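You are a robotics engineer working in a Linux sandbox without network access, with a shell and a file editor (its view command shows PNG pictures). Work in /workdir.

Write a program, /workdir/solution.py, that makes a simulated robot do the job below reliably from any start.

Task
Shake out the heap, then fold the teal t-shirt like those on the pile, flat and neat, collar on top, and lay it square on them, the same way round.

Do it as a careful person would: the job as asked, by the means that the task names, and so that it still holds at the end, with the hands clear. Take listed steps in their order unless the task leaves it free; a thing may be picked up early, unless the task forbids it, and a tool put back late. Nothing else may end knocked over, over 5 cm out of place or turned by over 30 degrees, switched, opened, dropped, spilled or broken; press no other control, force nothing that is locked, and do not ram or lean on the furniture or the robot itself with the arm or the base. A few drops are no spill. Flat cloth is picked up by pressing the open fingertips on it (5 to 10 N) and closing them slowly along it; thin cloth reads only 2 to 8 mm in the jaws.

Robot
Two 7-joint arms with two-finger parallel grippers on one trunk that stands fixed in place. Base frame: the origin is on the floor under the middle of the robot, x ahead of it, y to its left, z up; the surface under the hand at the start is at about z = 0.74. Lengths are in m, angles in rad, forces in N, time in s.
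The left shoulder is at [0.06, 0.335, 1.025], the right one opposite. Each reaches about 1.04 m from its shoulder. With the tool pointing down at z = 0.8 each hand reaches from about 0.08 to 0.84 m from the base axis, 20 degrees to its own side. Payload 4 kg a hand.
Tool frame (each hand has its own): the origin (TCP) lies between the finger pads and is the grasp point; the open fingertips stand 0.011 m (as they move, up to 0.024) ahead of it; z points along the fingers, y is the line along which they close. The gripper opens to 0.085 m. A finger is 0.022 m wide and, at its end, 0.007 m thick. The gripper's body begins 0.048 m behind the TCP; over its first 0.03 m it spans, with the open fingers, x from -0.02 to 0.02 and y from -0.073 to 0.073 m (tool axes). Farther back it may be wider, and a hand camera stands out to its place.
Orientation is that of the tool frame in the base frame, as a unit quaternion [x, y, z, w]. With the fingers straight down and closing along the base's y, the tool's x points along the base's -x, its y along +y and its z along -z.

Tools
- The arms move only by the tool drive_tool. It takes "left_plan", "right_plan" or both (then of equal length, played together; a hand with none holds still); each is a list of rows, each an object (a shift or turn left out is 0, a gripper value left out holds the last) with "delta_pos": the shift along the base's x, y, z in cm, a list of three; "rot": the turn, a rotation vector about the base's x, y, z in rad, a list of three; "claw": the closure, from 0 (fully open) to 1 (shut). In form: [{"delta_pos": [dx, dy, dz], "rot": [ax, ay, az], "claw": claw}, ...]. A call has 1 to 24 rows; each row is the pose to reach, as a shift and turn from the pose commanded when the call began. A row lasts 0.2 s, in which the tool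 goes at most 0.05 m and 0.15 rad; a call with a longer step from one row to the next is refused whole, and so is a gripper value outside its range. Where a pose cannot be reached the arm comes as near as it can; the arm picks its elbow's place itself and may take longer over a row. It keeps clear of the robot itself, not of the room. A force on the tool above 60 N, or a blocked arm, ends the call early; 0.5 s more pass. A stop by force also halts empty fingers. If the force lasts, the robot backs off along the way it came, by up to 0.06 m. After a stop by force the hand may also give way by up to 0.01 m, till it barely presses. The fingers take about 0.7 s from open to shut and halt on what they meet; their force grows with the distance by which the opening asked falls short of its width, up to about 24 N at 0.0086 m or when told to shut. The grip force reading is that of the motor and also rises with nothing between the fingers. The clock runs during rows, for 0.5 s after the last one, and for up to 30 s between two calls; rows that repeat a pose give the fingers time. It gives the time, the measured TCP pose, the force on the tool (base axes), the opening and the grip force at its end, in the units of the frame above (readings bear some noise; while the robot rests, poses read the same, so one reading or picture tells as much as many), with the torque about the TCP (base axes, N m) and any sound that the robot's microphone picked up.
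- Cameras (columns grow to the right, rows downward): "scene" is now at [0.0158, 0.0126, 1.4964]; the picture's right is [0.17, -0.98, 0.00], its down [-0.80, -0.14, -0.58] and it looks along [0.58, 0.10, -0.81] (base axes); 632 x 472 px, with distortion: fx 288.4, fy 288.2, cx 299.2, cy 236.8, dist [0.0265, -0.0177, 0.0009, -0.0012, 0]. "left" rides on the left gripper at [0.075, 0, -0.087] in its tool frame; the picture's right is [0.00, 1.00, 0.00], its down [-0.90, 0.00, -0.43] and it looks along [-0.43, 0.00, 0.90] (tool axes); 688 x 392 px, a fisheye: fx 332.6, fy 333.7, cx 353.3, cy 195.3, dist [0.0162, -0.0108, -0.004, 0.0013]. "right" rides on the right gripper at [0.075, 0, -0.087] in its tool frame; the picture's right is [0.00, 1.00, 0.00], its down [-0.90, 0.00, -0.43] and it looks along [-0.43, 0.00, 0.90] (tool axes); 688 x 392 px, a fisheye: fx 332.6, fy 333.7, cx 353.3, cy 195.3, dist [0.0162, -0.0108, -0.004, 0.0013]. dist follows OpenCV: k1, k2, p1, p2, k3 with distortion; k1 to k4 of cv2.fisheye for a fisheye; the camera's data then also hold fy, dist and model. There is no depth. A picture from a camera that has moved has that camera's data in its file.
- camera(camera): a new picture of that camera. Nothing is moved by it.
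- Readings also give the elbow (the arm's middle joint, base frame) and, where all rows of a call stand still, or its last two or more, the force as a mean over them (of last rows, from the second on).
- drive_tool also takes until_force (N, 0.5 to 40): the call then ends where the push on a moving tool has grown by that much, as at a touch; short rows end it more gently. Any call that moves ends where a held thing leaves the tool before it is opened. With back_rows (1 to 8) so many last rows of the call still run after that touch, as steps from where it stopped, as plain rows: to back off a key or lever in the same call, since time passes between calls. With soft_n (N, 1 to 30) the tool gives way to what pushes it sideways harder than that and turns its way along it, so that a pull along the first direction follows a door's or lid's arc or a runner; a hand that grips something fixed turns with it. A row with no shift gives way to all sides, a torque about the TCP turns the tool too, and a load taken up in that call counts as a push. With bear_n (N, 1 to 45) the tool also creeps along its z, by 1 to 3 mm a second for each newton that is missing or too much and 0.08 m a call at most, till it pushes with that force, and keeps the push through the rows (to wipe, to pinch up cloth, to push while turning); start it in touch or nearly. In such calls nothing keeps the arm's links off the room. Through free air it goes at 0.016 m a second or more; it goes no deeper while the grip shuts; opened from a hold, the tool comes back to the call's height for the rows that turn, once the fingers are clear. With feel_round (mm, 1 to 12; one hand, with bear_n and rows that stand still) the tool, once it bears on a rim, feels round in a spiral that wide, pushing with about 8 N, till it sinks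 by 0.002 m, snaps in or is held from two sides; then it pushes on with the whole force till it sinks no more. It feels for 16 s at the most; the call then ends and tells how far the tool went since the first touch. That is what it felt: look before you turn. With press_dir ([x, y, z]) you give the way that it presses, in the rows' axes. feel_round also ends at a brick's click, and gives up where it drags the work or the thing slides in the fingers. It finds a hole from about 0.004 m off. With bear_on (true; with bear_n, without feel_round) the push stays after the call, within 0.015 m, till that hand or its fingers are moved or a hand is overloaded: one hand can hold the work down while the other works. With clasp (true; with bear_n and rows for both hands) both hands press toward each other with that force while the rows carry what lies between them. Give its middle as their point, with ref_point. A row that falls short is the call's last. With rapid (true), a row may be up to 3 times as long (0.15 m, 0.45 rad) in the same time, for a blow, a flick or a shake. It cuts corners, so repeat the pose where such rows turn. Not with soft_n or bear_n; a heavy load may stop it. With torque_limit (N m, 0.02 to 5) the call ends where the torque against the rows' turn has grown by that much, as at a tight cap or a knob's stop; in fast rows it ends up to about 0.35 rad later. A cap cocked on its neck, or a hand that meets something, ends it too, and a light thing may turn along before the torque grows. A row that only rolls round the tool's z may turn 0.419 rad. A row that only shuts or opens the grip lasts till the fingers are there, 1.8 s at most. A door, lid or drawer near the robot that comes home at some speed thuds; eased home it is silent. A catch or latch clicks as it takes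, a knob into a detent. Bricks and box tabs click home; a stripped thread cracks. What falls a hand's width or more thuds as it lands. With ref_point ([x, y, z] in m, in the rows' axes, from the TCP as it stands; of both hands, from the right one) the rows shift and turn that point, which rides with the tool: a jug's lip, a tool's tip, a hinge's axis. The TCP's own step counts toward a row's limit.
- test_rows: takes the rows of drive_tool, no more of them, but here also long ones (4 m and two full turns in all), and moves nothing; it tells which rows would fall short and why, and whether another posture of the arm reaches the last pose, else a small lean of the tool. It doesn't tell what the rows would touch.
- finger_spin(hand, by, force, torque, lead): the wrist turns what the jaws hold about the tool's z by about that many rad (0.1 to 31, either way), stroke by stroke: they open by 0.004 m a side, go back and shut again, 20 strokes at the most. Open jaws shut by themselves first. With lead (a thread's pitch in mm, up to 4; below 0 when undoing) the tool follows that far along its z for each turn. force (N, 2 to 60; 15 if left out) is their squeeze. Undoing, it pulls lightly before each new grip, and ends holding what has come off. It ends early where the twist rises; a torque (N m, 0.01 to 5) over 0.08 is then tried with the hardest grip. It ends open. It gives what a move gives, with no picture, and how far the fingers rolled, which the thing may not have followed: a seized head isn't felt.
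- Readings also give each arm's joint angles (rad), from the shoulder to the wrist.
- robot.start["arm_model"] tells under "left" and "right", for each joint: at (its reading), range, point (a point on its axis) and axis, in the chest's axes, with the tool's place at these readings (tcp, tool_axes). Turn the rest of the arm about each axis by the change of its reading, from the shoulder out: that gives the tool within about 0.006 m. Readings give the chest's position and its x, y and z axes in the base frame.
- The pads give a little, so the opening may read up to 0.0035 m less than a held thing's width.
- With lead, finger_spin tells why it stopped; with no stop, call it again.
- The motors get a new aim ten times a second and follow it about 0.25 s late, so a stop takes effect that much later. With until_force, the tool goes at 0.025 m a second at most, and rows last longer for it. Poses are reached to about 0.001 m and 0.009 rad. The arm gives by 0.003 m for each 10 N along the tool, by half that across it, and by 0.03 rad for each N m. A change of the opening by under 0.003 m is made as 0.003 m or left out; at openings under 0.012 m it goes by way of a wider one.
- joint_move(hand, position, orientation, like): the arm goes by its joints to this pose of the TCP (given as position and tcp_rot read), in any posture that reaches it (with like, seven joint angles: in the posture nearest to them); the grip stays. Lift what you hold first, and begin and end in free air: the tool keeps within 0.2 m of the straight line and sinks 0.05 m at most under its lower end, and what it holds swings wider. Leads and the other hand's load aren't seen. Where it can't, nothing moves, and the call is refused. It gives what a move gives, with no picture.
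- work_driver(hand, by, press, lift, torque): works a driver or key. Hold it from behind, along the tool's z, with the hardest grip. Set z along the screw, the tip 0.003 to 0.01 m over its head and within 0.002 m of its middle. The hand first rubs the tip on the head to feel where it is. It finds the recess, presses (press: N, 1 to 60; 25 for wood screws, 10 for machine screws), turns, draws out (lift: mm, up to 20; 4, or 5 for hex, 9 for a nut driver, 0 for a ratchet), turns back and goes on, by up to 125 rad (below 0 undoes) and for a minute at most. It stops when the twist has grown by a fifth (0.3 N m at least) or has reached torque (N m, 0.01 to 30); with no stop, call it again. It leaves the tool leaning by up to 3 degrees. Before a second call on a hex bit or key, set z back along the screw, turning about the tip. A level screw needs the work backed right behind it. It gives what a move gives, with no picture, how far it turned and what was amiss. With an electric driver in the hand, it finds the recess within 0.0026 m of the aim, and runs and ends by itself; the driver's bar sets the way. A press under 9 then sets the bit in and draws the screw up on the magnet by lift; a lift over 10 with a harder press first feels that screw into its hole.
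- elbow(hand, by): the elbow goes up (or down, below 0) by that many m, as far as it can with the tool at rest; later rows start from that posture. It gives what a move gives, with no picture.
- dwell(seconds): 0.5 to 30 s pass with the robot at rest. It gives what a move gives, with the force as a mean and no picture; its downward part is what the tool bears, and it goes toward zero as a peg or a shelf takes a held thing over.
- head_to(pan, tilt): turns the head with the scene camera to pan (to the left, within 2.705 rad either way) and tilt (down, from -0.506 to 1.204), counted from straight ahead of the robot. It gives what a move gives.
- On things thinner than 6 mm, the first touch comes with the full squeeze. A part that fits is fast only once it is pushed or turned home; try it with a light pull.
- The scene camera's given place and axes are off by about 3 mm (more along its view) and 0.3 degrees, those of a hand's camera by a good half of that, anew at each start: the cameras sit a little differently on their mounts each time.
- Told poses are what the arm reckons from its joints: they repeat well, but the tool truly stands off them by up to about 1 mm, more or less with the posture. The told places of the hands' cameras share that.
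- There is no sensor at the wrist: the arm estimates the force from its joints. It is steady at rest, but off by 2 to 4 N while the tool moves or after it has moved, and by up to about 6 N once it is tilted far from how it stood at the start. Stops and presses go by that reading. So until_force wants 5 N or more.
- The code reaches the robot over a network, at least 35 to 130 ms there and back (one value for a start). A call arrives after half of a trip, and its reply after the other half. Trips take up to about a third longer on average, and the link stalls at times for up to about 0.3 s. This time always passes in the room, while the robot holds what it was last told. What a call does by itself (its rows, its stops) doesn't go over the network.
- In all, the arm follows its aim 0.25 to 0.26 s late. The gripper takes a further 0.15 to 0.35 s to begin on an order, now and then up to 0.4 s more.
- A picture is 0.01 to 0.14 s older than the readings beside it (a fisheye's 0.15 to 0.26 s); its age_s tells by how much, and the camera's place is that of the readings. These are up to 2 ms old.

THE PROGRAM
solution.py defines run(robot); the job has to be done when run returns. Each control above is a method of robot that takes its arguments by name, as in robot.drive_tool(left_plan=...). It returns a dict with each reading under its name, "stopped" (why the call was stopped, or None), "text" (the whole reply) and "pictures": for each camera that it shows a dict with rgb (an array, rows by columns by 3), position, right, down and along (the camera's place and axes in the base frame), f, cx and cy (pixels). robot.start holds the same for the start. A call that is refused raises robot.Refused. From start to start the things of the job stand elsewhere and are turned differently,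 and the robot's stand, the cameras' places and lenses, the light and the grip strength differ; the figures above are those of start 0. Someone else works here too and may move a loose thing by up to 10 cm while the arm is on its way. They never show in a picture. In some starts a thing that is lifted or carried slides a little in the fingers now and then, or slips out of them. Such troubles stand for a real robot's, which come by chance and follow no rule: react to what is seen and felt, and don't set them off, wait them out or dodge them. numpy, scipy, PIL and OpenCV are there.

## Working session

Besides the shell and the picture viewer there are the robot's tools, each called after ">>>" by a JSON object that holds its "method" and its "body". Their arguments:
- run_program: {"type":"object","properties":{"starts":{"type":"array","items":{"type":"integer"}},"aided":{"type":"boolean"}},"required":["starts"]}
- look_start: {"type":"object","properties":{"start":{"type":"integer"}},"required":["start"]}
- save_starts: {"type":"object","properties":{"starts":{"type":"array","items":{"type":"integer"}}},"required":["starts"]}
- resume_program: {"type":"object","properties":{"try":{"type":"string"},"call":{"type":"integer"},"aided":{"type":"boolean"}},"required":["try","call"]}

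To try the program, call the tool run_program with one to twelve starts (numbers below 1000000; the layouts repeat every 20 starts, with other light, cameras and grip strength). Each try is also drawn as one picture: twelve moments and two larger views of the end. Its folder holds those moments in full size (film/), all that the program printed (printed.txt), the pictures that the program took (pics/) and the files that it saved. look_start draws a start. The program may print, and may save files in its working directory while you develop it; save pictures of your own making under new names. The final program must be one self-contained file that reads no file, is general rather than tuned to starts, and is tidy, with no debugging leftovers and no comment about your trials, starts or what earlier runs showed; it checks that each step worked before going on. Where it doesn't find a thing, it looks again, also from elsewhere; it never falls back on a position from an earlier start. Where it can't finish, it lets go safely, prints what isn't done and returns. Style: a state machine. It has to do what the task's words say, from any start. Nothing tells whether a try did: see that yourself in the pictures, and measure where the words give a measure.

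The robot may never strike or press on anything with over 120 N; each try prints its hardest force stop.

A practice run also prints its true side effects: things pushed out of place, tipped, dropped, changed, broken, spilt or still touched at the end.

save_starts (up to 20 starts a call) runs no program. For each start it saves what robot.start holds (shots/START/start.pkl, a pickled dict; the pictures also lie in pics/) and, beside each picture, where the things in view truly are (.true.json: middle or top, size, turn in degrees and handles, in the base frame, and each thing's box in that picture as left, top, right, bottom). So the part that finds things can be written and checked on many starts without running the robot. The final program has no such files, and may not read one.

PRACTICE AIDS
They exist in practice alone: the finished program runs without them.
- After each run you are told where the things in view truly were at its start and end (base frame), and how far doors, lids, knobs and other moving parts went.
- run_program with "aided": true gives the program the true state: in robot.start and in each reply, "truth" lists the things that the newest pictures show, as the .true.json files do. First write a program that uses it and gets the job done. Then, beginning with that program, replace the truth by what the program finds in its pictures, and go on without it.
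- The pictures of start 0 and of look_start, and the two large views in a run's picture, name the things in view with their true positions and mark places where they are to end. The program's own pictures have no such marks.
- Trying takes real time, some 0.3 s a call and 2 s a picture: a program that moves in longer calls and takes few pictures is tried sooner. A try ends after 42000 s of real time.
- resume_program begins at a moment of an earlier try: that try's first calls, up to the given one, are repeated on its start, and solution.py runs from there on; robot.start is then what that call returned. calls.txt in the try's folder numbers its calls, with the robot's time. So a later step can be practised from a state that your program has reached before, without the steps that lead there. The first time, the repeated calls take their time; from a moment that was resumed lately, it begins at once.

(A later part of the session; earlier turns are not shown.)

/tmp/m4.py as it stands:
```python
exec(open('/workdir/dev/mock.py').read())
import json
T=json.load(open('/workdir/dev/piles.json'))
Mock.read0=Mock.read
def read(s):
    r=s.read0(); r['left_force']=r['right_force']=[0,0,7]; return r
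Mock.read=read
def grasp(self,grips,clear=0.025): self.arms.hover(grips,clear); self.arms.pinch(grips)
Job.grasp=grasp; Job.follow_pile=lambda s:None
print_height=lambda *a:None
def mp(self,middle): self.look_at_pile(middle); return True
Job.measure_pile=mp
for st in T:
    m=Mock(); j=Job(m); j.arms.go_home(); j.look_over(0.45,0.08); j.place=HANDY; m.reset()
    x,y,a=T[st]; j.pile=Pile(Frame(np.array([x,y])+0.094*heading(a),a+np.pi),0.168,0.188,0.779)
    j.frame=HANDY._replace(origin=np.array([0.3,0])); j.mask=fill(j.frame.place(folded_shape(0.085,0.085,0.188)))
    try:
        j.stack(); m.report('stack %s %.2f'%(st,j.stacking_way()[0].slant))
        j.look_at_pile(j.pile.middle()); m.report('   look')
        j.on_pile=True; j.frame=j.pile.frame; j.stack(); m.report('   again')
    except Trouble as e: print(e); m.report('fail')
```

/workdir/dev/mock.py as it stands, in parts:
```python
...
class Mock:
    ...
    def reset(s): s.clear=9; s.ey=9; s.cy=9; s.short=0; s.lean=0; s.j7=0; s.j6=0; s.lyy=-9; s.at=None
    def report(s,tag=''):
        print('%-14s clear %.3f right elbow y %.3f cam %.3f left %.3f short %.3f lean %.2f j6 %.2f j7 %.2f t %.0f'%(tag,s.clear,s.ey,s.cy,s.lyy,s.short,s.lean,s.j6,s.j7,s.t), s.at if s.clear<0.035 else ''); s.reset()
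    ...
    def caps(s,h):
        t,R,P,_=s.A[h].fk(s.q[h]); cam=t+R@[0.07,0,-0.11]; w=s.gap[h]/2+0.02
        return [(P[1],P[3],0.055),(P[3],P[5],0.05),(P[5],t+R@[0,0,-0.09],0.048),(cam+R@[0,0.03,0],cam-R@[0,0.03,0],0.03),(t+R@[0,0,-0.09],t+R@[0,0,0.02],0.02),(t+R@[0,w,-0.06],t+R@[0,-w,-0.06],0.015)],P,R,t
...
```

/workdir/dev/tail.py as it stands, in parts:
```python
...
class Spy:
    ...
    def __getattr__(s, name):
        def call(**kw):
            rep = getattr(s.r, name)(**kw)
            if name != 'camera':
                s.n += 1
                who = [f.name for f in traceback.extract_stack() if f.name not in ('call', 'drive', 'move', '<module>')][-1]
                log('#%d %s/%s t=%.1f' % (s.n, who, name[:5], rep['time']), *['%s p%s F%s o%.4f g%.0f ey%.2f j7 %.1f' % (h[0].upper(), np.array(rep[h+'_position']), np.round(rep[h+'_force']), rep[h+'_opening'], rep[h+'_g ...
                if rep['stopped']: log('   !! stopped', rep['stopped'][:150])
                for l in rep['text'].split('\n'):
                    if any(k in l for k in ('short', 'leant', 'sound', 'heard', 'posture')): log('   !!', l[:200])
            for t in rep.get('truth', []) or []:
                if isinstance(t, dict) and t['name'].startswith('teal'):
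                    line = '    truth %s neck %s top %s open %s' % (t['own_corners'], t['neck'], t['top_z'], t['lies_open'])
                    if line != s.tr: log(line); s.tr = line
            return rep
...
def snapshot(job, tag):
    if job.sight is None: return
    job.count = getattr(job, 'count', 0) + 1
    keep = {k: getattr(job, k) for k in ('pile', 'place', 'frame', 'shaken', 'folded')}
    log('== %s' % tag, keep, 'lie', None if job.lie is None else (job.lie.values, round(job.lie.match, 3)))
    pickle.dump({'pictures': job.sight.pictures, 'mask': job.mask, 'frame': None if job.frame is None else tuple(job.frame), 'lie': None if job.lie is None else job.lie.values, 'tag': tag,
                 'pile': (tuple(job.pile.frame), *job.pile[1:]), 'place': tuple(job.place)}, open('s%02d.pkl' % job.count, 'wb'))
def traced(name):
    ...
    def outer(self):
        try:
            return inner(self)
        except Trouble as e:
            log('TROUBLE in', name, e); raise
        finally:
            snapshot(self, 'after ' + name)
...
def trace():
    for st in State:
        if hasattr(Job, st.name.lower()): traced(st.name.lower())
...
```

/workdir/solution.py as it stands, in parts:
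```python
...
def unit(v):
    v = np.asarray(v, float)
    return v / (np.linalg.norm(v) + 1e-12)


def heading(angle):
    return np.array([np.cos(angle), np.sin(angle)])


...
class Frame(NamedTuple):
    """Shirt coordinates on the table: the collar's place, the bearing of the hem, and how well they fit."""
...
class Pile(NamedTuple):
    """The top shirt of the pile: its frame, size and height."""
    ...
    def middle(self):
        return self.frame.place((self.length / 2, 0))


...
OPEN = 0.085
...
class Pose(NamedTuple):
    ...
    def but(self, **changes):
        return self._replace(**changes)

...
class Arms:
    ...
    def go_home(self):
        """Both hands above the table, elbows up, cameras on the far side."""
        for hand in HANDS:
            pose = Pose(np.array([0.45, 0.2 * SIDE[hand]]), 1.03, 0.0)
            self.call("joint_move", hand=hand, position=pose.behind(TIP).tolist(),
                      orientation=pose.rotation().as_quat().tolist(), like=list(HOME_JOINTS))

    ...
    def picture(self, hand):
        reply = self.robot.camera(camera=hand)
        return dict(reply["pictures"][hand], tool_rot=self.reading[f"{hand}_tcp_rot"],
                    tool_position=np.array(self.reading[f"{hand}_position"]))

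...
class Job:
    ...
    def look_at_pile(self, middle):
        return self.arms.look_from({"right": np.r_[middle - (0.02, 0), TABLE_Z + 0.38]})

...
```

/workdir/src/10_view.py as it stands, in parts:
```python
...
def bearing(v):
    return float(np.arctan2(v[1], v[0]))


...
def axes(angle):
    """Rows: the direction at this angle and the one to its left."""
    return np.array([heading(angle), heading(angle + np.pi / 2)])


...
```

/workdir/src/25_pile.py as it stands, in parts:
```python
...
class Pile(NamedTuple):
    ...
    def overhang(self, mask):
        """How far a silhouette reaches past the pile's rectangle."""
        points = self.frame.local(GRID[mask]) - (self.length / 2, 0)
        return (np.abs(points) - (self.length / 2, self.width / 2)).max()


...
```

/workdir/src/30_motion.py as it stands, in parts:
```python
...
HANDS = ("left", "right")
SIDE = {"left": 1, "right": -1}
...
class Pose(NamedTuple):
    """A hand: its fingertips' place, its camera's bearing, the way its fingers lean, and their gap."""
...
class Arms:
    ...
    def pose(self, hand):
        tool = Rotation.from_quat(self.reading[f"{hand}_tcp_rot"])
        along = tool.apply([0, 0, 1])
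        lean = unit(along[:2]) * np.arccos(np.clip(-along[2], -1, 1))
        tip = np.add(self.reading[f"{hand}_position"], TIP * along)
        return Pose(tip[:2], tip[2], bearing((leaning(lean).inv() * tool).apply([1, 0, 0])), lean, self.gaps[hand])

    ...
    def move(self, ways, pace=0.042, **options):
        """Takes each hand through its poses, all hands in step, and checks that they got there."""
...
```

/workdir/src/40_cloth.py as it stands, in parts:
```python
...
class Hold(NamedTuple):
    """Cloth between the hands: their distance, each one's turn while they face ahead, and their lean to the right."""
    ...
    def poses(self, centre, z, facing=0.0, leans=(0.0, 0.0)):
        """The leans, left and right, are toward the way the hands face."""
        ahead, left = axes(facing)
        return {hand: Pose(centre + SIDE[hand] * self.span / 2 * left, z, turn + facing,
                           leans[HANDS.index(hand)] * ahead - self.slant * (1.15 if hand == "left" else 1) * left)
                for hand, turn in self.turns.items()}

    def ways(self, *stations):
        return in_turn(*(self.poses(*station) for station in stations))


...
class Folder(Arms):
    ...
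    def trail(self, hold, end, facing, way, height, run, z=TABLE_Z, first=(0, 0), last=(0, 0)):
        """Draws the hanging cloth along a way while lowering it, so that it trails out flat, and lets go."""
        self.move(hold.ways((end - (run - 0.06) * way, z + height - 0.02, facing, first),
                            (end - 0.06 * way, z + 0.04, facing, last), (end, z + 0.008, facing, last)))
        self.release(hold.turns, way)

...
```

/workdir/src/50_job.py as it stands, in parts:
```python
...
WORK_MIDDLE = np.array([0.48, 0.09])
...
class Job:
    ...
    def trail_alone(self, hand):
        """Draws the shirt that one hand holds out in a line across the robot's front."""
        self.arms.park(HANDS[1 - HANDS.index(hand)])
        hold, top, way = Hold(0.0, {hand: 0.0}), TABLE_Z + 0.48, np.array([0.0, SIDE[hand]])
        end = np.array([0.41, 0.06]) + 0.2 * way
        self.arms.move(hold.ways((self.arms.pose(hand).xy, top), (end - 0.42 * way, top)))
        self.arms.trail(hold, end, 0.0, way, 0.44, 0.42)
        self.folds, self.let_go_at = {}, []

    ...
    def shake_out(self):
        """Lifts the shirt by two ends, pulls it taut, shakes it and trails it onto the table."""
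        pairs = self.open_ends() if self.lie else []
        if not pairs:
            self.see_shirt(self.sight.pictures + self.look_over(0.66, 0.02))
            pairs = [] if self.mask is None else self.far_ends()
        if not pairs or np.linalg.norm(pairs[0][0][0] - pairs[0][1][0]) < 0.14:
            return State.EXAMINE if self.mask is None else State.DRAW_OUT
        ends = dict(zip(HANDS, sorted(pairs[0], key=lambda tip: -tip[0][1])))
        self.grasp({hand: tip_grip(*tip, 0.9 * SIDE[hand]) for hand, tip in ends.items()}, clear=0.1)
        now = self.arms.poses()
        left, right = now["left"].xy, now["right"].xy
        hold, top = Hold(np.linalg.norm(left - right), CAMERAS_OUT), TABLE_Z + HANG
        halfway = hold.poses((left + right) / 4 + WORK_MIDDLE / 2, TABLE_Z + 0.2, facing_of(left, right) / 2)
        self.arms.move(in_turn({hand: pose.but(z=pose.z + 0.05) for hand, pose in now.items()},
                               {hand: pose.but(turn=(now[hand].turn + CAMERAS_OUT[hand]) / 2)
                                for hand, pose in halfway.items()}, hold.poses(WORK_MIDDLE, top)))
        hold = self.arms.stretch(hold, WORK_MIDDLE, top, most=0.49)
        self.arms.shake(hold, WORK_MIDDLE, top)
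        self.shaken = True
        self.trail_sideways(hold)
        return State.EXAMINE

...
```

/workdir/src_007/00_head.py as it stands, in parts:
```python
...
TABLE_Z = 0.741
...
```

```bash
cd /workdir; python3 - <<'E'
import re
p='src/40_cloth.py'; s=open(p).read()
s=s.replace('''        ahead, left = axes(facing)
        return {hand: Pose(centre + SIDE[hand] * self.span / 2 * left, z, turn + facing,
                           leans[HANDS.index(hand)] * ahead - self.slant * (1.15 if hand == "left" else 1) * left)
                for hand, turn in self.turns.items()}
''','''        ahead, left = axes(facing)
        slants = {"left": self.slant + min(self.slant, 0.08), "right": self.slant}
        return {hand: Pose(centre + SIDE[hand] * self.span / 2 * left, z, turn + facing,
                           leans[HANDS.index(hand)] * ahead - slants[hand] * left)
                for hand, turn in self.turns.items()}
''')
open(p,'w').write(s)
p='src/50_job.py'; s=open(p).read()
s=s.replace("pairs[0][1][0]) < 0.14","pairs[0][1][0]) < 0.18")
s=s.replace('''        hold, top, way = Hold(0.0, {hand: 0.0}), TABLE_Z + 0.48, np.array([0.0, SIDE[hand]])
        end = np.array([0.41, 0.06]) + 0.2 * way
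        self.arms.move(hold.ways((self.arms.pose(hand).xy, top), (end - 0.42 * way, top)))
        self.arms.trail(hold, end, 0.0, way, 0.44, 0.42)
''','''        hold, top, way = Hold(0.0, {hand: 0.0}), TABLE_Z + 0.47, np.array([0.0, SIDE[hand]])
        end, lean = np.array([0.43, 0.06]) + 0.2 * way, (0.3, 0.3)
        self.arms.move(hold.ways((self.arms.pose(hand).xy, TABLE_Z + 0.3), (WORK_MIDDLE, top, 0.0, lean),
                                 (end - 0.42 * way, top, 0.0, lean)))
        self.arms.trail(hold, end, 0.0, way, 0.44, 0.42, first=lean)
''')
open(p,'w').write(s)
E
(python3 /tmp/m4.py > /tmp/m4.out 2>&1 &) ; python3 /tmp/m6.py; cat /tmp/m4.out
```

```text
0.22   28      clear 0.087 right elbow y -0.361 cam -0.288 left 0.351 short 0.000 lean 0.58 j6 1.96 j7 2.71 t 46 
0.43  -38      clear 0.086 right elbow y -0.364 cam -0.288 left 0.371 short 0.000 lean 0.58 j6 1.96 j7 2.72 t 46 
0.15  -72      clear 0.105 right elbow y -0.301 cam -0.110 left 0.357 short 0.000 lean 0.45 j6 1.20 j7 1.00 t 19 
0.28   19      clear 0.105 right elbow y -0.359 cam -0.288 left 0.353 short 0.000 lean 0.58 j6 1.95 j7 2.70 t 46 
0.23    0      clear 0.103 right elbow y -0.362 cam -0.288 left 0.351 short 0.000 lean 0.58 j6 1.96 j7 2.71 t 46 
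0.23  -75      clear 0.036 right elbow y -0.358 cam -0.288 left 0.373 short 0.000 lean 0.58 j6 1.95 j7 2.69 t 48 
0.38  -46      clear 0.098 right elbow y -0.358 cam -0.288 left 0.359 short 0.000 lean 0.58 j6 1.95 j7 2.69 t 45 
0.16   75      clear 0.105 right elbow y -0.301 cam -0.110 left 0.357 short 0.000 lean 0.45 j6 1.20 j7 1.00 t 19 
0.30   32      clear 0.105 right elbow y -0.363 cam -0.288 left 0.353 short 0.000 lean 0.58 j6 1.96 j7 2.72 t 46 
0.38  -24      clear 0.086 right elbow y -0.358 cam -0.288 left 0.371 short 0.000 lean 0.58 j6 1.95 j7 2.70 t 45 
0.41   38      clear 0.092 right elbow y -0.363 cam -0.288 left 0.366 short 0.000 lean 0.58 j6 1.96 j7 2.72 t 46 
0.36  -38      clear 0.104 right elbow y -0.368 cam -0.288 left 0.354 short 0.000 lean 0.58 j6 1.96 j7 2.74 t 47 
0.44   20      clear 0.101 right elbow y -0.361 cam -0.288 left 0.356 short 0.000 lean 0.58 j6 1.95 j7 2.71 t 45 
0.15  -58      clear 0.105 right elbow y -0.301 cam -0.110 left 0.357 short 0.000 lean 0.45 j6 1.20 j7 1.00 t 19 
0.22  -32      clear 0.037 right elbow y -0.364 cam -0.288 left 0.361 short 0.000 lean 0.58 j6 1.96 j7 2.72 t 47 
0.19   27      clear 0.063 right elbow y -0.361 cam -0.288 left 0.351 short 0.000 lean 0.58 j6 1.96 j7 2.71 t 46 
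0.14   53      clear 0.105 right elbow y -0.301 cam -0.110 left 0.357 short 0.000 lean 0.45 j6 1.20 j7 1.00 t 19 
0.36   47      clear 0.105 right elbow y -0.362 cam -0.288 left 0.361 short 0.000 lean 0.58 j6 1.96 j7 2.72 t 47 
0.25   22      clear 0.105 right elbow y -0.360 cam -0.288 left 0.352 short 0.000 lean 0.58 j6 1.95 j7 2.70 t 46 
0.16    2      clear 0.105 right elbow y -0.301 cam -0.110 left 0.357 short 0.000 lean 0.45 j6 1.20 j7 1.00 t 19 
0.27   45      clear 0.105 right elbow y -0.363 cam -0.288 left 0.353 short 0.000 lean 0.58 j6 1.96 j7 2.72 t 47 
0.25   -8      clear 0.097 right elbow y -0.358 cam -0.288 left 0.361 short 0.000 lean 0.58 j6 1.95 j7 2.70 t 46 
0.24   12      clear 0.105 right elbow y -0.359 cam -0.288 left 0.353 short 0.000 lean 0.58 j6 1.95 j7 2.70 t 46 
0.38   15      clear 0.103 right elbow y -0.362 cam -0.288 left 0.355 short 0.000 lean 0.58 j6 1.96 j7 2.71 t 46 
0.29  -62      clear 0.086 right elbow y -0.365 cam -0.288 left 0.371 short 0.000 lean 0.58 j6 1.96 j7 2.72 t 46 
left(0.5, 0.2) clear 0.068 right elbow y -0.324 cam -0.380 left 0.357 short 0.000 lean 0.45 j6 1.79 j7 0.99 t 39 
right(0.5, 0.0) clear 0.063 right elbow y -0.303 cam -0.220 left 0.361 short 0.000 lean 0.60 j6 1.85 j7 1.13 t 38 
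right(0.7, -0.3) clear 0.063 right elbow y -0.323 cam -0.360 left 0.361 short 0.000 lean 0.60 j6 1.84 j7 1.11 t 40 
right(0.28, 0.08) clear 0.063 right elbow y -0.306 cam -0.220 left 0.361 short 0.000 lean 0.60 j6 1.85 j7 1.28 t 39 
left(0.72, 0.1) clear 0.068 right elbow y -0.324 cam -0.380 left 0.357 short 0.000 lean 0.45 j6 1.79 j7 0.99 t 40 
```

```bash
cd /workdir; sleep 45; cat /tmp/m4.out; grep -h truth runs/007_start0/log.txt | tail -2; python3 - <<'E'
import json,glob
f=sorted(glob.glob('/workdir/shots/0/pics/*.true.json'))
print(f); print(json.dumps(json.load(open(f[0])))[:3000])
E
```

```text
stack 0 0.11   clear 0.024 right elbow y -0.330 cam -0.449 left 0.342 short 0.000 lean 0.71 j6 1.72 j7 2.50 t 38 ((1, 1), array([0.37, 0.09, 1.03]), array([ 0.42, -0.02,  1.03]))
   look        clear 0.046 right elbow y -0.324 cam -0.414 left 0.272 short 0.000 lean 0.45 j6 1.20 j7 2.08 t 43 
   again       clear 0.036 right elbow y -0.326 cam -0.449 left 0.189 short 0.000 lean 0.71 j6 1.71 j7 2.22 t 60 
stack 1 0.19   clear 0.024 right elbow y -0.336 cam -0.449 left 0.342 short 0.000 lean 0.98 j6 1.65 j7 2.49 t 39 ((1, 1), array([0.37, 0.09, 1.03]), array([ 0.42, -0.02,  1.03]))
   look        clear 0.055 right elbow y -0.326 cam -0.437 left 0.268 short 0.000 lean 0.45 j6 1.18 j7 2.14 t 44 
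   again       clear 0.045 right elbow y -0.322 cam -0.449 left 0.152 short 0.000 lean 0.98 j6 1.67 j7 2.31 t 61 
stack 2 0.00   clear 0.024 right elbow y -0.300 cam -0.398 left 0.342 short 0.000 lean 0.78 j6 1.67 j7 2.49 t 38 ((1, 1), array([0.37, 0.09, 1.03]), array([ 0.42, -0.02,  1.03]))
   look        clear 0.052 right elbow y -0.289 cam -0.388 left 0.270 short 0.000 lean 0.45 j6 1.23 j7 2.20 t 43 
   again       clear 0.041 right elbow y -0.295 cam -0.398 left 0.199 short 0.000 lean 0.78 j6 1.70 j7 2.36 t 58 
stack 3 0.32   clear 0.024 right elbow y -0.337 cam -0.451 left 0.342 short 0.000 lean 0.85 j6 1.60 j7 2.49 t 38 ((1, 1), array([0.37, 0.09, 1.03]), array([ 0.42, -0.02,  1.03]))
   look        clear 0.038 right elbow y -0.329 cam -0.439 left 0.269 short 0.000 lean 0.45 j6 1.14 j7 2.30 t 44 
   again       clear 0.031 right elbow y -0.325 cam -0.451 left 0.157 short 0.000 lean 0.85 j6 1.60 j7 2.47 t 61 ((2, 2), array([ 0.59, -0.26,  0.89]), array([ 0.63, -0.38,  0.89]))
stack 5 0.00   clear 0.022 right elbow y -0.319 cam -0.422 left 0.342 short 0.000 lean 0.50 j6 1.71 j7 2.52 t 38 ((1, 1), array([ 0.5 , -0.2 ,  0.87]), array([ 0.51, -0.32,  0.87]))
   look        clear 0.032 right elbow y -0.311 cam -0.411 left 0.275 short 0.000 lean 0.45 j6 1.36 j7 2.38 t 42 ((1, 1), array([ 0.5 , -0.17,  0.88]), array([ 0.52, -0.31,  0.88]))
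   again       clear 0.021 right elbow y -0.319 cam -0.422 left 0.220 short 0.000 lean 0.50 j6 1.71 j7 2.53 t 58 ((1, 1), array([ 0.5 , -0.2 ,  0.87]), array([ 0.51, -0.32,  0.87]))
stack 6 0.00   clear 0.024 right elbow y -0.329 cam -0.434 left 0.342 short 0.000 lean 0.48 j6 1.73 j7 2.63 t 38 ((1, 1), array([0.37, 0.09, 1.03]), array([ 0.42, -0.02,  1.03]))
   look        clear 0.045 right elbow y -0.315 cam -0.421 left 0.271 short 0.000 lean 0.45 j6 1.34 j7 2.47 t 43 
   again       clear 0.032 right elbow y -0.329 cam -0.434 left 0.212 short 0.000 lean 0.48 j6 1.73 j7 2.63 t 58 ((1, 1), array([ 0.57, -0.21,  0.82]), array([ 0.63, -0.32,  0.82]))
stack 9 0.00   clear 0.024 right elbow y -0.336 cam -0.442 left 0.342 short 0.000 lean 0.82 j6 1.61 j7 2.49 t 38 ((1, 1), array([0.37, 0.09, 1.03]), array([ 0.42, -0.02,  1.03]))
   look        clear 0.041 right elbow y -0.302 cam -0.366 left 0.271 short 0.000 lean 0.45 j6 1.31 j7 1.86 t 43 
   again       clear 0.031 right elbow y -0.336 cam -0.442 left 0.202 short 0.000 lean 0.82 j6 1.65 j7 1.99 t 60 ((2, 2), array([ 0.6 , -0.15,  0.82]), array([ 0.57, -0.27,  0.82]))
stack 10 0.23  clear 0.024 right elbow y -0.329 cam -0.459 left 0.342 short 0.000 lean 0.50 j6 1.67 j7 2.64 t 38 ((1, 1), array([0.37, 0.09, 1.03]), array([ 0.42, -0.02,  1.03]))
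   look        clear 0.041 right elbow y -0.325 cam -0.444 left 0.276 short 0.000 lean 0.45 j6 1.05 j7 2.41 t 43 
   again       clear 0.034 right elbow y -0.323 cam -0.459 left 0.197 short 0.000 lean 0.50 j6 1.67 j7 2.65 t 59 ((2, 2), array([ 0.49, -0.26,  0.87]), array([ 0.53, -0.38,  0.87]))
stack 11 0.00  clear 0.024 right elbow y -0.315 cam -0.419 left 0.342 short 0.000 lean 0.75 j6 1.60 j7 2.49 t 38 ((1, 1), array([0.37, 0.09, 1.03]), array([ 0.42, -0.02,  1.03]))
   look        clear 0.037 right elbow y -0.295 cam -0.350 left 0.271 short 0.000 lean 0.45 j6 1.37 j7 1.88 t 43 
   again       clear 0.024 right elbow y -0.315 cam -0.419 left 0.215 short 0.000 lean 0.75 j6 1.61 j7 2.00 t 58 ((1, 1), array([ 0.59, -0.14,  0.82]), array([ 0.56, -0.26,  0.82]))
stack 12 0.26  clear 0.024 right elbow y -0.324 cam -0.452 left 0.342 short 0.000 lean 0.83 j6 1.85 j7 2.50 t 38 ((1, 1), array([0.37, 0.09, 1.03]), array([ 0.42, -0.02,  1.03]))
   look        clear 0.040 right elbow y -0.321 cam -0.341 left 0.268 short 0.000 lean 0.45 j6 1.24 j7 2.09 t 44 
   again       clear 0.033 right elbow y -0.317 cam -0.452 left 0.206 short 0.000 lean 0.83 j6 1.85 j7 2.28 t 61 ((2, 2), array([ 0.55, -0.16,  0.82]), array([ 0.49, -0.27,  0.82]))
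stack 13 0.00  clear 0.024 right elbow y -0.328 cam -0.429 left 0.342 short 0.000 lean 0.79 j6 1.75 j7 2.49 t 38 ((1, 1), array([0.37, 0.09, 1.03]), array([ 0.42, -0.02,  1.03]))
   look        clear 0.052 right elbow y -0.312 cam -0.416 left 0.271 short 0.000 lean 0.45 j6 1.24 j7 2.18 t 43 
   again       clear 0.040 right elbow y -0.328 cam -0.429 left 0.184 short 0.000 lean 0.79 j6 1.75 j7 2.34 t 58 
stack 14 0.41  clear 0.024 right elbow y -0.333 cam -0.442 left 0.342 short 0.000 lean 1.14 j6 1.89 j7 2.49 t 39 ((1, 1), array([0.37, 0.09, 1.03]), array([ 0.42, -0.02,  1.03]))
   look        clear 0.039 right elbow y -0.328 cam -0.360 left 0.261 short 0.000 lean 0.48 j6 1.20 j7 1.94 t 44 
   again       clear 0.028 right elbow y -0.320 cam -0.442 left 0.163 short 0.019 lean 1.14 j6 1.89 j7 2.20 t 62 ((2, 2), array([ 0.62, -0.19,  0.82]), array([ 0.58, -0.31,  0.82]))
stack 15 0.00  clear 0.024 right elbow y -0.353 cam -0.459 left 0.342 short 0.000 lean 0.59 j6 1.73 j7 2.63 t 38 ((1, 1), array([0.37, 0.09, 1.03]), array([ 0.42, -0.02,  1.03]))
   look        clear 0.052 right elbow y -0.338 cam -0.444 left 0.272 short 0.000 lean 0.45 j6 1.27 j7 2.47 t 43 
   again       clear 0.043 right elbow y -0.353 cam -0.459 left 0.192 short 0.000 lean 0.59 j6 1.73 j7 2.63 t 59 
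stack 16 0.23  clear 0.024 right elbow y -0.327 cam -0.463 left 0.342 short 0.000 lean 0.50 j6 1.54 j7 2.64 t 38 ((1, 1), array([0.37, 0.09, 1.03]), array([ 0.42, -0.02,  1.03]))
   look        clear 0.040 right elbow y -0.321 cam -0.447 left 0.275 short 0.000 lean 0.45 j6 1.05 j7 2.44 t 43 
   again       clear 0.031 right elbow y -0.320 cam -0.463 left 0.191 short 0.000 lean 0.50 j6 1.54 j7 2.65 t 59 ((1, 1), array([ 0.57, -0.24,  0.9 ]), array([ 0.63, -0.35,  0.9 ]))
stack 17 0.45  clear 0.024 right elbow y -0.344 cam -0.438 left 0.342 short 0.000 lean 1.14 j6 1.74 j7 2.49 t 39 ((1, 1), array([0.37, 0.09, 1.03]), array([ 0.42, -0.02,  1.03]))
   look        clear 0.035 right elbow y -0.339 cam -0.395 left 0.262 short 0.000 lean 0.49 j6 1.15 j7 1.77 t 44 ((2, 2), array([ 0.6 , -0.21,  0.88]), array([ 0.58, -0.34,  0.88]))
   again       clear 0.025 right elbow y -0.330 cam -0.438 left 0.159 short 0.000 lean 1.14 j6 1.75 j7 2.02 t 61 ((2, 2), array([ 0.61, -0.24,  0.82]), array([ 0.59, -0.36,  0.82]))
stack 18 0.31  clear 0.024 right elbow y -0.324 cam -0.451 left 0.342 short 0.000 lean 0.92 j6 1.80 j7 2.50 t 38 ((1, 1), array([0.37, 0.09, 1.03]), array([ 0.42, -0.02,  1.03]))
   look        clear 0.038 right elbow y -0.321 cam -0.335 left 0.265 short 0.000 lean 0.45 j6 1.33 j7 2.12 t 44 
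   again       clear 0.031 right elbow y -0.316 cam -0.451 left 0.197 short 0.000 lean 0.92 j6 1.80 j7 2.35 t 61 ((2, 2), array([ 0.57, -0.16,  0.82]), array([ 0.51, -0.27,  0.82]))
stack 19 0.21  clear 0.024 right elbow y -0.327 cam -0.463 left 0.342 short 0.000 lean 0.45 j6 1.67 j7 2.64 t 38 ((1, 1), array([0.37, 0.09, 1.03]), array([ 0.42, -0.02,  1.03]))
   look        clear 0.041 right elbow y -0.324 cam -0.447 left 0.277 short 0.000 lean 0.45 j6 1.04 j7 2.45 t 43 
   again       clear 0.034 right elbow y -0.324 cam -0.463 left 0.206 short 0.000 lean 0.43 j6 1.67 j7 2.66 t 58 ((1, 1), array([ 0.52, -0.24,  0.9 ]), array([ 0.59, -0.35,  0.9 ]))
    truth [[0.703, -0.224, 0.79], [0.695, -0.387, 0.78], [0.667, -0.275, 0.786], [0.665, -0.318, 0.793]] neck [0.725, -0.306, 0.772] top 0.813 open 0.31
    truth [[0.704, -0.224, 0.789], [0.695, -0.386, 0.779], [0.667, -0.275, 0.785], [0.665, -0.318, 0.793]] neck [0.724, -0.306, 0.769] top 0.815 open 0.33
['/workdir/shots/0/pics/000_left.true.json', '/workdir/shots/0/pics/000_right.true.json', '/workdir/shots/0/pics/000_scene.true.json']
{"time_s": 0.0, "things": [{"name": "teal t-shirt", "centre": [0.549, 0.041, 0.774], "corners": [[0.454, -0.005, 0.743], [0.584, -0.073, 0.748], [0.634, 0.104, 0.749], [0.487, 0.123, 0.754]], "top_z": 0.857, "own_corners": [[0.645, 0.072, 0.743], [0.553, 0.076, 0.741], [0.48, 0.113, 0.744], [0.583, -0.054, 0.741]], "lies_open": 0.23, "neck": [0.454, 0.001, 0.751], "box": [178, 138, 291, 258]}, {"name": "folded teal t-shirt", "centre": [0.616, -0.29, 0.77], "size": [0.18, 0.199, 0.02], "yaw": -95.0, "tilt": 0, "foot_top_z": [0.76, 0.781], "box": [52, 190, 131, 281]}, {"name": "folded teal t-shirt", "centre": [0.622, -0.286, 0.75], "size": [0.18, 0.199, 0.02], "yaw": -98.0, "tilt": 0, "foot_top_z":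 [0.737, 0.762], "box": [63, 188, 138, 276]}, {"name": "pot saucer", "centre": [0.567, 0.37, 0.749], "size": [0.076, 0.076, 0.018], "yaw": -90.0, "tilt": 0, "foot_top_z": [0.74, 0.758], "box": [419, 189, 468, 238]}]}
```

```bash
cd /workdir; python3 - <<'E'
p='dev/tail.py'; s=open(p).read()
s=s.replace("""line = '    truth %s neck %s top %s open %s' % (t['own_corners'], t['neck'], t['top_z'], t['lies_open'])""",
"""line = '    truth own %s neck %s top %s open %s centre %s corners %s' % tuple(t.get(k) for k in ('own_corners', 'neck', 'top_z', 'lies_open', 'centre', 'corners'))""")
s=s.replace("'shaken', 'folded')}","'shaken', 'folds')}")
s=s.replace("""'pile': (tuple(job.pile.frame), *job.pile[1:]), 'place': tuple(job.place)}""","""'pile': job.pile and (tuple(job.pile.frame), *job.pile[1:]), 'place': job.place and tuple(job.place), 'folds': dict(job.folds), 'z': job.sight.z}""")
s=s.replace("""    if job.sight is None: return
""","""    if job.sight is None: return log('== %s' % tag, job.pile)
""")
s=s.replace("""            return inner(self)
""","""            out = inner(self); log('-> ', out.name); return out
""")
open(p,'w').write(s)
E
cat > dev/x2.py <<'E'
def side_views(job):
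    arms, pile = job.arms, job.pile
    m = pile.middle()
    arms.move({'left': [Pose(np.array([0.45, 0.2]), 1.0, 0.0, gap=OPEN)]})
    for d, turn in ((np.array([0.13, -0.0]), 0.0), (np.array([0.0, -0.13]), -np.pi / 2)):
        p = Pose(m - 1.3 * d, pile.top + 0.09, turn, unit(d) * 1.25, OPEN)
        try:
            arms.move({'right': [p.but(z=p.z + 0.06, lean=p.lean / 2), p]}); arms.picture('right')
            arms.move({'right': [p.but(z=p.z + 0.1, lean=p.lean / 2)]})
        except Trouble as e:
            log('side view', e)
_print_frame = print_frame
def print_frame(sight, near):
    f = _print_frame(sight, near); log('   print_frame', f, 'z %.3f' % sight.z); return f
def run(robot):
    trace(); watch('shake')
    job = Job(Spy(robot))
    try:
        job.run()
        log('troubles', job.troubles)
        if job.pile and job.mask is not None: log('overhang', job.pile.overhang(job.mask))
        side_views(job)
    except Exception:
        log(traceback.format_exc())
E
cat src/*.py dev/tail.py dev/x2.py > solution.py; python3 -c "
import ast;ast.parse(open('/workdir/solution.py').read())"
cat > /tmp/m7.py <<'E'
exec(open('/tmp/m4.py').read().split('for st in T:')[0])
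log=print
exec(open('/workdir/dev/x2.py').read().split('_print_frame')[0])
for st in ('0','1','14','17','16','19','2'):
    m=Mock(); j=Job(m); j.arms.go_home(); 
    x,y,a=T[st]; j.pile=Pile(Frame(np.array([x,y])+0.094*heading(a),a+np.pi),0.168,0.188,0.779)
    j.look_at_pile(j.pile.middle()); m.reset()
    low=[9]
    w=m.watch
    def watch():
        w(); caps,P,R,t=m.caps('right'); low[0]=min(low[0],*[min(a[2],b[2])-r for a,b,r in caps])
    m.watch=watch
    side_views(j); m.report(st); print(low)
E
python3 /tmp/m7.py
```

```text
side view a hand didn't get to its place (it fell short)
0              clear -0.015 right elbow y -0.335 cam -0.350 left 0.301 short 0.395 lean 1.40 j6 2.04 j7 3.05 t 29 ((3, 1), array([0.45, 0.2 , 1.02]), array([ 0.62, -0.1 ,  0.92]))
[np.float64(0.6567188353860427)]
side view a hand didn't get to its place (it fell short)
1              clear 0.022 right elbow y -0.327 cam -0.361 left 0.305 short 0.144 lean 1.39 j6 1.76 j7 1.08 t 29 ((3, 1), array([0.45, 0.2 , 1.02]), array([ 0.73, -0.11,  0.92]))
[np.float64(0.850373598940536)]
side view a hand didn't get to its place (it fell short)
14             clear 0.001 right elbow y -0.325 cam -0.356 left 0.303 short 0.300 lean 1.55 j6 2.04 j7 1.10 t 29 ((3, 1), array([0.45, 0.2 , 1.02]), array([ 0.68, -0.11,  0.92]))
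[np.float64(0.8504952534116642)]
side view a hand didn't get to its place (it fell short)
17             clear 0.034 right elbow y -0.349 cam -0.386 left 0.304 short 0.297 lean 1.49 j6 2.04 j7 1.03 t 30 ((3, 1), array([0.45, 0.2 , 1.02]), array([ 0.69, -0.14,  0.92]))
[np.float64(0.8504348615601035)]
side view a hand didn't get to its place (it fell short)
16             clear -0.019 right elbow y -0.329 cam -0.339 left 0.302 short 0.300 lean 1.41 j6 2.04 j7 3.05 t 29 ((3, 1), array([0.45, 0.2 , 1.02]), array([ 0.64, -0.09,  0.92]))
[np.float64(0.7553594672844586)]
side view a hand didn't get to its place (it fell short)
19             clear -0.032 right elbow y -0.339 cam -0.337 left 0.300 short 0.473 lean 1.37 j6 2.04 j7 3.05 t 29 ((3, 1), array([0.45, 0.2 , 1.02]), array([ 0.6 , -0.09,  0.92]))
[np.float64(0.6780636366071056)]
side view a hand didn't get to its place (it fell short)
2              clear -0.035 right elbow y -0.291 cam -0.281 left 0.304 short 0.066 lean 1.29 j6 1.51 j7 2.26 t 29 ((3, 1), array([0.45, 0.2 , 1.02]), array([ 0.72, -0.04,  0.92]))
[np.float64(0.8494272669120515)]
```

```bash
cd /workdir; python3 - <<'E'
p='dev/x2.py'; s=open(p).read()
a=s.index('def side_views'); b=s.index('_print_frame =')
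s=s[:a]+'''def side_views(job):
    arms, pile = job.arms, job.pile
    m = pile.middle()
    try:
        arms.move({'left': [Pose(np.array([0.5, 0.15]), 1.0, 0.0, gap=OPEN)]})
        p = Pose(m - (0.17, -0.03), pile.top + 0.04, 0.0, np.array([1.2, 0]), OPEN)
        arms.move({'right': [p.but(z=p.z + 0.1, lean=p.lean / 2), p]}); arms.picture('right')
        arms.move({'right': [p.but(xy=np.array([0.38, -0.3]), z=p.z + 0.15, lean=p.lean * 0)]})
        d = unit((0.35, -1))
        p = Pose(m - 0.17 * d, pile.top + 0.04, bearing(d), d * 1.15, OPEN)
        arms.move({'left': [p.but(z=p.z + 0.1, lean=p.lean / 2), p]}); arms.picture('left')
    except Trouble as e:
        log('side view', e)
'''+s[b:]
open(p,'w').write(s)
E
python3 /tmp/m7.py
```

```text
side view a hand didn't get to its place (it fell short)
0              clear 0.150 right elbow y -0.324 cam -0.350 left 0.276 short 0.311 lean 1.24 j6 2.04 j7 3.05 t 23 
[np.float64(0.629631928281198)]
side view a hand didn't get to its place (it fell short)
1              clear 0.152 right elbow y -0.327 cam -0.361 left 0.279 short 0.067 lean 1.26 j6 1.65 j7 0.70 t 23 
[np.float64(0.8091722666492942)]
side view a hand didn't get to its place (it fell short)
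14             clear 0.128 right elbow y -0.325 cam -0.356 left 0.278 short 0.191 lean 1.38 j6 1.82 j7 0.84 t 23 
[np.float64(0.8093546715743781)]
side view a hand didn't get to its place (it fell short)
17             clear 0.153 right elbow y -0.336 cam -0.385 left 0.279 short 0.240 lean 1.42 j6 2.04 j7 0.78 t 23 
[np.float64(0.8150744672038079)]
side view a hand didn't get to its place (it fell short)
16             clear 0.149 right elbow y -0.320 cam -0.339 left 0.276 short 0.219 lean 1.25 j6 2.04 j7 3.05 t 23 
[np.float64(0.6988010042930062)]
side view a hand didn't get to its place (it fell short)
19             clear 0.146 right elbow y -0.331 cam -0.337 left 0.275 short 0.455 lean 1.17 j6 2.04 j7 3.05 t 23 
[np.float64(0.6405911750122507)]
2              clear 0.144 right elbow y -0.328 cam -0.360 left 0.486 short 0.056 lean 1.20 j6 1.33 j7 1.52 t 29 
[np.float64(0.8004494272044185)]
```

```bash
cd /workdir; python3 - <<'E'
p='dev/x2.py'; s=open(p).read()
a=s.index('def side_views'); b=s.index('_print_frame =')
s=s[:a]+'''def side_views(job):
    arms, pile = job.arms, job.pile
    m = pile.middle()
    try:
        arms.move({'left': [Pose(np.array([0.5, 0.15]), 1.0, 0.0, gap=OPEN)]})
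        p = Pose(m - (0.14, -0.02), pile.top + 0.03, 0.0, np.array([max(0.45, (m[0] - 0.5) * 3), 0]), OPEN)
        arms.move({'right': [p.but(z=p.z + 0.08), p]}); arms.picture('right')
        arms.move({'right': [p.but(z=p.z + 0.1), p.but(xy=np.array([0.33, -0.32]), z=p.z + 0.15, lean=p.lean * 0)]})
        d = unit((0.3, -1))
        p = Pose(m - 0.15 * d, pile.top + 0.03, bearing(d), d * 0.85, OPEN)
        arms.move({'left': [p.but(z=p.z + 0.1, lean=p.lean / 2), p]}); arms.picture('left')
    except Trouble as e:
        log('side view', e)
'''+s[b:]
open(p,'w').write(s)
E
python3 /tmp/m7.py
```

```text
0              clear 0.137 right elbow y -0.335 cam -0.380 left 0.326 short 0.000 lean 0.85 j6 1.33 j7 0.93 t 28 
[np.float64(0.7926017710654812)]
1              clear 0.152 right elbow y -0.335 cam -0.380 left 0.302 short 0.000 lean 0.85 j6 1.33 j7 1.08 t 29 
[np.float64(0.792015100333934)]
14             clear 0.148 right elbow y -0.335 cam -0.380 left 0.319 short 0.000 lean 0.85 j6 1.33 j7 1.02 t 28 
[np.float64(0.7923868618704477)]
17             clear 0.153 right elbow y -0.336 cam -0.385 left 0.291 short 0.000 lean 0.85 j6 1.33 j7 0.98 t 28 
[np.float64(0.7923414280423626)]
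16             clear 0.149 right elbow y -0.335 cam -0.380 left 0.338 short 0.000 lean 0.85 j6 1.33 j7 1.00 t 28 
[np.float64(0.792601748111076)]
19             clear 0.133 right elbow y -0.336 cam -0.380 left 0.336 short 0.000 lean 0.85 j6 1.33 j7 0.94 t 28 
[np.float64(0.7926017750304053)]
2              clear 0.144 right elbow y -0.336 cam -0.380 left 0.372 short 0.000 lean 0.85 j6 1.33 j7 1.22 t 28 
[np.float64(0.7920386330991183)]
```

```bash
cd /workdir; cat src/*.py dev/tail.py dev/x2.py > solution.py; python3 -c "
import ast;ast.parse(open('/workdir/solution.py').read())"
```

```text
(no output)
```

>>> {"method": "run_program", "body": {"starts": [17,14,1,16,19,4,7,8], "aided": true}}

```text
start 17: the program ran to its end; ended at 747 s after 375 calls; force stops 0; side effects: none; picture: runs/008_start17/film.png
truly, at the start (base frame, m): teal t-shirt middle [0.549, 0.041, 0.774], its own corners (two of the hem, then the upper outer ends) [[0.645, 0.072, 0.743], [0.553, 0.076, 0.741], [0.48, 0.113, 0.744], [0.583, -0.054, 0.741]], the middle of its top edge [0.454, 0.001, 0.751], 23% lying open; pot saucer middle [0.567, 0.37, 0.749], turned -90.0 degrees; can pot middle [0.567, 0.47, 0.767], turned -90.0 degrees; folded teal t-shirt middle [0.694, -0.325, 0.77], turned -98.0 degrees; coir block middle [0.567, 0.555, 0.772], turned -90.0 degrees; folded teal t-shirt middle [0.699, -0.32, 0.75], turned -101.0 degrees; bee pick middle [0.567, 0.625, 0.794], turned -90.0 degrees
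truly, at the end (base frame, m): teal t-shirt middle [0.681, -0.329, 0.793], its own corners (two of the hem, then the upper outer ends) [[0.789, -0.267, 0.792], [0.74, -0.435, 0.781], [0.683, -0.401, 0.79], [0.701, -0.321, 0.789]], the middle of its top edge [0.775, -0.344, 0.782], 29% lying open; folded teal t-shirt middle [0.694, -0.324, 0.77], turned -98.0 degrees; folded teal t-shirt middle [0.699, -0.32, 0.75], turned -101.0 degrees

start 14: the program ran to its end; ended at 446 s after 225 calls; force stops 0; side effects: none; picture: runs/008_start14/film.png
truly, at the start (base frame, m): teal t-shirt middle [0.549, 0.041, 0.774], its own corners (two of the hem, then the upper outer ends) [[0.645, 0.073, 0.743], [0.553, 0.076, 0.741], [0.48, 0.113, 0.744], [0.583, -0.054, 0.741]], the middle of its top edge [0.454, 0.001, 0.751], 23% lying open; pot saucer middle [0.567, 0.37, 0.749], turned -90.0 degrees; can pot middle [0.567, 0.47, 0.767], turned -90.0 degrees; tea towel middle [0.74, 0.455, 0.767], its own corners [[0.644, 0.533, 0.755], [0.723, 0.523, 0.766], [0.829, 0.35, 0.755], [0.7, 0.516, 0.791]], 19% lying open; coir block middle [0.567, 0.555, 0.772], turned -90.0 degrees; gift tray middle [0.737, 0.48, 0.752], turned -90.0 degrees; bee pick middle [0.567, 0.625, 0.794], turned -90.0 degrees; folded teal t-shirt middle [0.687, -0.296, 0.77], turned -110.0 degrees; pick holder middle [0.567, 0.628, 0.755], turned -90.0 degrees
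truly, at the end (base frame, m): teal t-shirt middle [0.423, 0.196, 0.747], its own corners (two of the hem, then the upper outer ends) [[0.64, 0.236, 0.759], [0.603, 0.087, 0.752], [0.294, 0.031, 0.751], [0.369, 0.162, 0.754]], the middle of its top edge [0.266, 0.246, 0.758], 63% lying open; folded teal t-shirt middle [0.687, -0.296, 0.77], turned -110.0 degrees; folded teal t-shirt middle [0.69, -0.293, 0.75], turned -113.0 degrees
Not done: the shirt isn't folded nor laid square on the pile (a hand didn't get to its place (it fell short)).

start 1: the program ran to its end; ended at 217 s after 117 calls; force stops 0; side effects: none; picture: runs/008_start1/film.png
truly, at the start (base frame, m): teal t-shirt middle [0.545, 0.019, 0.774], its own corners (two of the hem, then the upper outer ends) [[0.449, -0.012, 0.743], [0.541, -0.016, 0.741], [0.614, -0.053, 0.744], [0.511, 0.115, 0.741]], the middle of its top edge [0.64, 0.06, 0.751], 23% lying open; folded teal t-shirt middle [0.739, -0.301, 0.77], turned -84.0 degrees; folded teal t-shirt middle [0.744, -0.293, 0.75], turned -86.0 degrees; pot saucer middle [0.567, 0.37, 0.749], turned -90.0 degrees
truly, at the end (base frame, m): teal t-shirt middle [0.728, -0.31, 0.793], its own corners (two of the hem, then the upper outer ends) [[0.809, -0.261, 0.788], [0.812, -0.4, 0.748], [0.758, -0.361, 0.786], [0.727, -0.274, 0.793]], the middle of its top edge [0.824, -0.301, 0.782], 29% lying open; folded teal t-shirt middle [0.739, -0.301, 0.77], turned -84.0 degrees; folded teal t-shirt middle [0.744, -0.293, 0.75], turned -86.0 degrees

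start 16: the program ran to its end; ended at 497 s after 275 calls; force stops 0; side effects: none; picture: runs/008_start16/film.png
truly, at the start (base frame, m): teal t-shirt middle [0.545, 0.019, 0.774], its own corners (two of the hem, then the upper outer ends) [[0.449, -0.012, 0.743], [0.541, -0.016, 0.741], [0.614, -0.053, 0.744], [0.511, 0.115, 0.741]], the middle of its top edge [0.64, 0.06, 0.751], 23% lying open; folded teal t-shirt middle [0.642, -0.279, 0.77], turned -59.0 degrees; pot saucer middle [0.567, 0.37, 0.749], turned -90.0 degrees; folded teal t-shirt middle [0.642, -0.272, 0.75], turned -62.0 degrees
truly, at the end (base frame, m): teal t-shirt middle [0.636, -0.298, 0.792], its own corners (two of the hem, then the upper outer ends) [[0.687, -0.207, 0.791], [0.753, -0.348, 0.742], [0.671, -0.348, 0.786], [0.682, -0.308, 0.807]], the middle of its top edge [0.722, -0.254, 0.782], 30% lying open; folded teal t-shirt middle [0.641, -0.279, 0.77], turned -59.0 degrees; folded teal t-shirt middle [0.642, -0.272, 0.75], turned -62.0 degrees

start 19: the program ran to its end; ended at 929 s after 461 calls; force stops 0; side effects: none; picture: runs/008_start19/film.png
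truly, at the start (base frame, m): teal t-shirt middle [0.545, 0.019, 0.774], its own corners (two of the hem, then the upper outer ends) [[0.449, -0.012, 0.743], [0.541, -0.016, 0.741], [0.614, -0.053, 0.744], [0.511, 0.115, 0.741]], the middle of its top edge [0.64, 0.06, 0.751], 23% lying open; folded teal t-shirt middle [0.598, -0.277, 0.77], turned -60.0 degrees; folded teal t-shirt middle [0.598, -0.27, 0.75], turned -63.0 degrees; pot saucer middle [0.567, 0.37, 0.749], turned -90.0 degrees
truly, at the end (base frame, m): teal t-shirt middle [0.587, -0.288, 0.794], its own corners (two of the hem, then the upper outer ends) [[0.637, -0.189, 0.789], [0.695, -0.292, 0.788], [0.619, -0.286, 0.795], [0.621, -0.29, 0.806]], the middle of its top edge [0.663, -0.234, 0.785], 28% lying open; folded teal t-shirt middle [0.598, -0.277, 0.77], turned -60.0 degrees; folded teal t-shirt middle [0.598, -0.27, 0.75], turned -63.0 degrees

start 4: the program ran to its end; ended at 246 s after 116 calls; force stops 0; side effects: none; picture: runs/008_start4/film.png
truly, at the start (base frame, m): teal t-shirt middle [0.545, 0.019, 0.774], its own corners (two of the hem, then the upper outer ends) [[0.449, -0.012, 0.743], [0.541, -0.016, 0.741], [0.614, -0.053, 0.744], [0.511, 0.114, 0.741]], the middle of its top edge [0.64, 0.059, 0.751], 23% lying open; pot saucer middle [0.567, 0.37, 0.749], turned -90.0 degrees; can pot middle [0.567, 0.47, 0.767], turned -90.0 degrees; coir block middle [0.567, 0.555, 0.772], turned -90.0 degrees; tea towel middle [0.741, 0.455, 0.767], its own corners [[0.645, 0.532, 0.755], [0.723, 0.523, 0.766], [0.829, 0.349, 0.755], [0.7, 0.516, 0.791]], 19% lying open
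truly, at the end (base frame, m): teal t-shirt middle [0.72, -0.31, 0.793], its own corners (two of the hem, then the upper outer ends) [[0.812, -0.245, 0.785], [0.813, -0.365, 0.79], [0.731, -0.361, 0.791], [0.753, -0.301, 0.792]], the middle of its top edge [0.815, -0.316, 0.785], 29% lying open; folded teal t-shirt middle [0.728, -0.306, 0.77], turned -87.0 degrees; folded teal t-shirt middle [0.733, -0.301, 0.75], turned -90.0 degrees

start 7: the program ran to its end; ended at 1033 s after 568 calls; force stops 0; side effects: none; picture: runs/008_start7/film.png
truly, at the start (base frame, m): teal t-shirt middle [0.545, 0.019, 0.774], its own corners (two of the hem, then the upper outer ends) [[0.449, -0.012, 0.743], [0.541, -0.016, 0.741], [0.614, -0.053, 0.744], [0.511, 0.115, 0.741]], the middle of its top edge [0.64, 0.06, 0.751], 23% lying open; pot saucer middle [0.567, 0.37, 0.749], turned -90.0 degrees; can pot middle [0.567, 0.47, 0.767], turned -90.0 degrees
truly, at the end (base frame, m): teal t-shirt middle [0.72, -0.336, 0.793], its own corners (two of the hem, then the upper outer ends) [[0.801, -0.27, 0.786], [0.813, -0.415, 0.752], [0.749, -0.402, 0.79], [0.711, -0.317, 0.785]], the middle of its top edge [0.814, -0.32, 0.783], 28% lying open; folded teal t-shirt middle [0.737, -0.321, 0.77], turned -76.0 degrees; folded teal t-shirt middle [0.74, -0.311, 0.75], turned -79.0 degrees

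start 8: the program ran to its end; ended at 215 s after 117 calls; force stops 0; side effects: none; picture: runs/008_start8/film.png
truly, at the start (base frame, m): teal t-shirt middle [0.549, 0.041, 0.774], its own corners (two of the hem, then the upper outer ends) [[0.645, 0.073, 0.743], [0.553, 0.076, 0.741], [0.48, 0.113, 0.744], [0.583, -0.054, 0.741]], the middle of its top edge [0.454, 0.001, 0.751], 23% lying open; pot saucer middle [0.567, 0.37, 0.749], turned -90.0 degrees
truly, at the end (base frame, m): teal t-shirt middle [0.723, -0.287, 0.795], its own corners (two of the hem, then the upper outer ends) [[0.816, -0.262, 0.792], [0.82, -0.346, 0.793], [0.75, -0.248, 0.797], [0.732, -0.321, 0.805]], the middle of its top edge [0.818, -0.291, 0.789], 27% lying open; folded teal t-shirt middle [0.735, -0.282, 0.77], turned -88.0 degrees; folded teal t-shirt middle [0.741, -0.277, 0.75], turned -91.0 degrees
```

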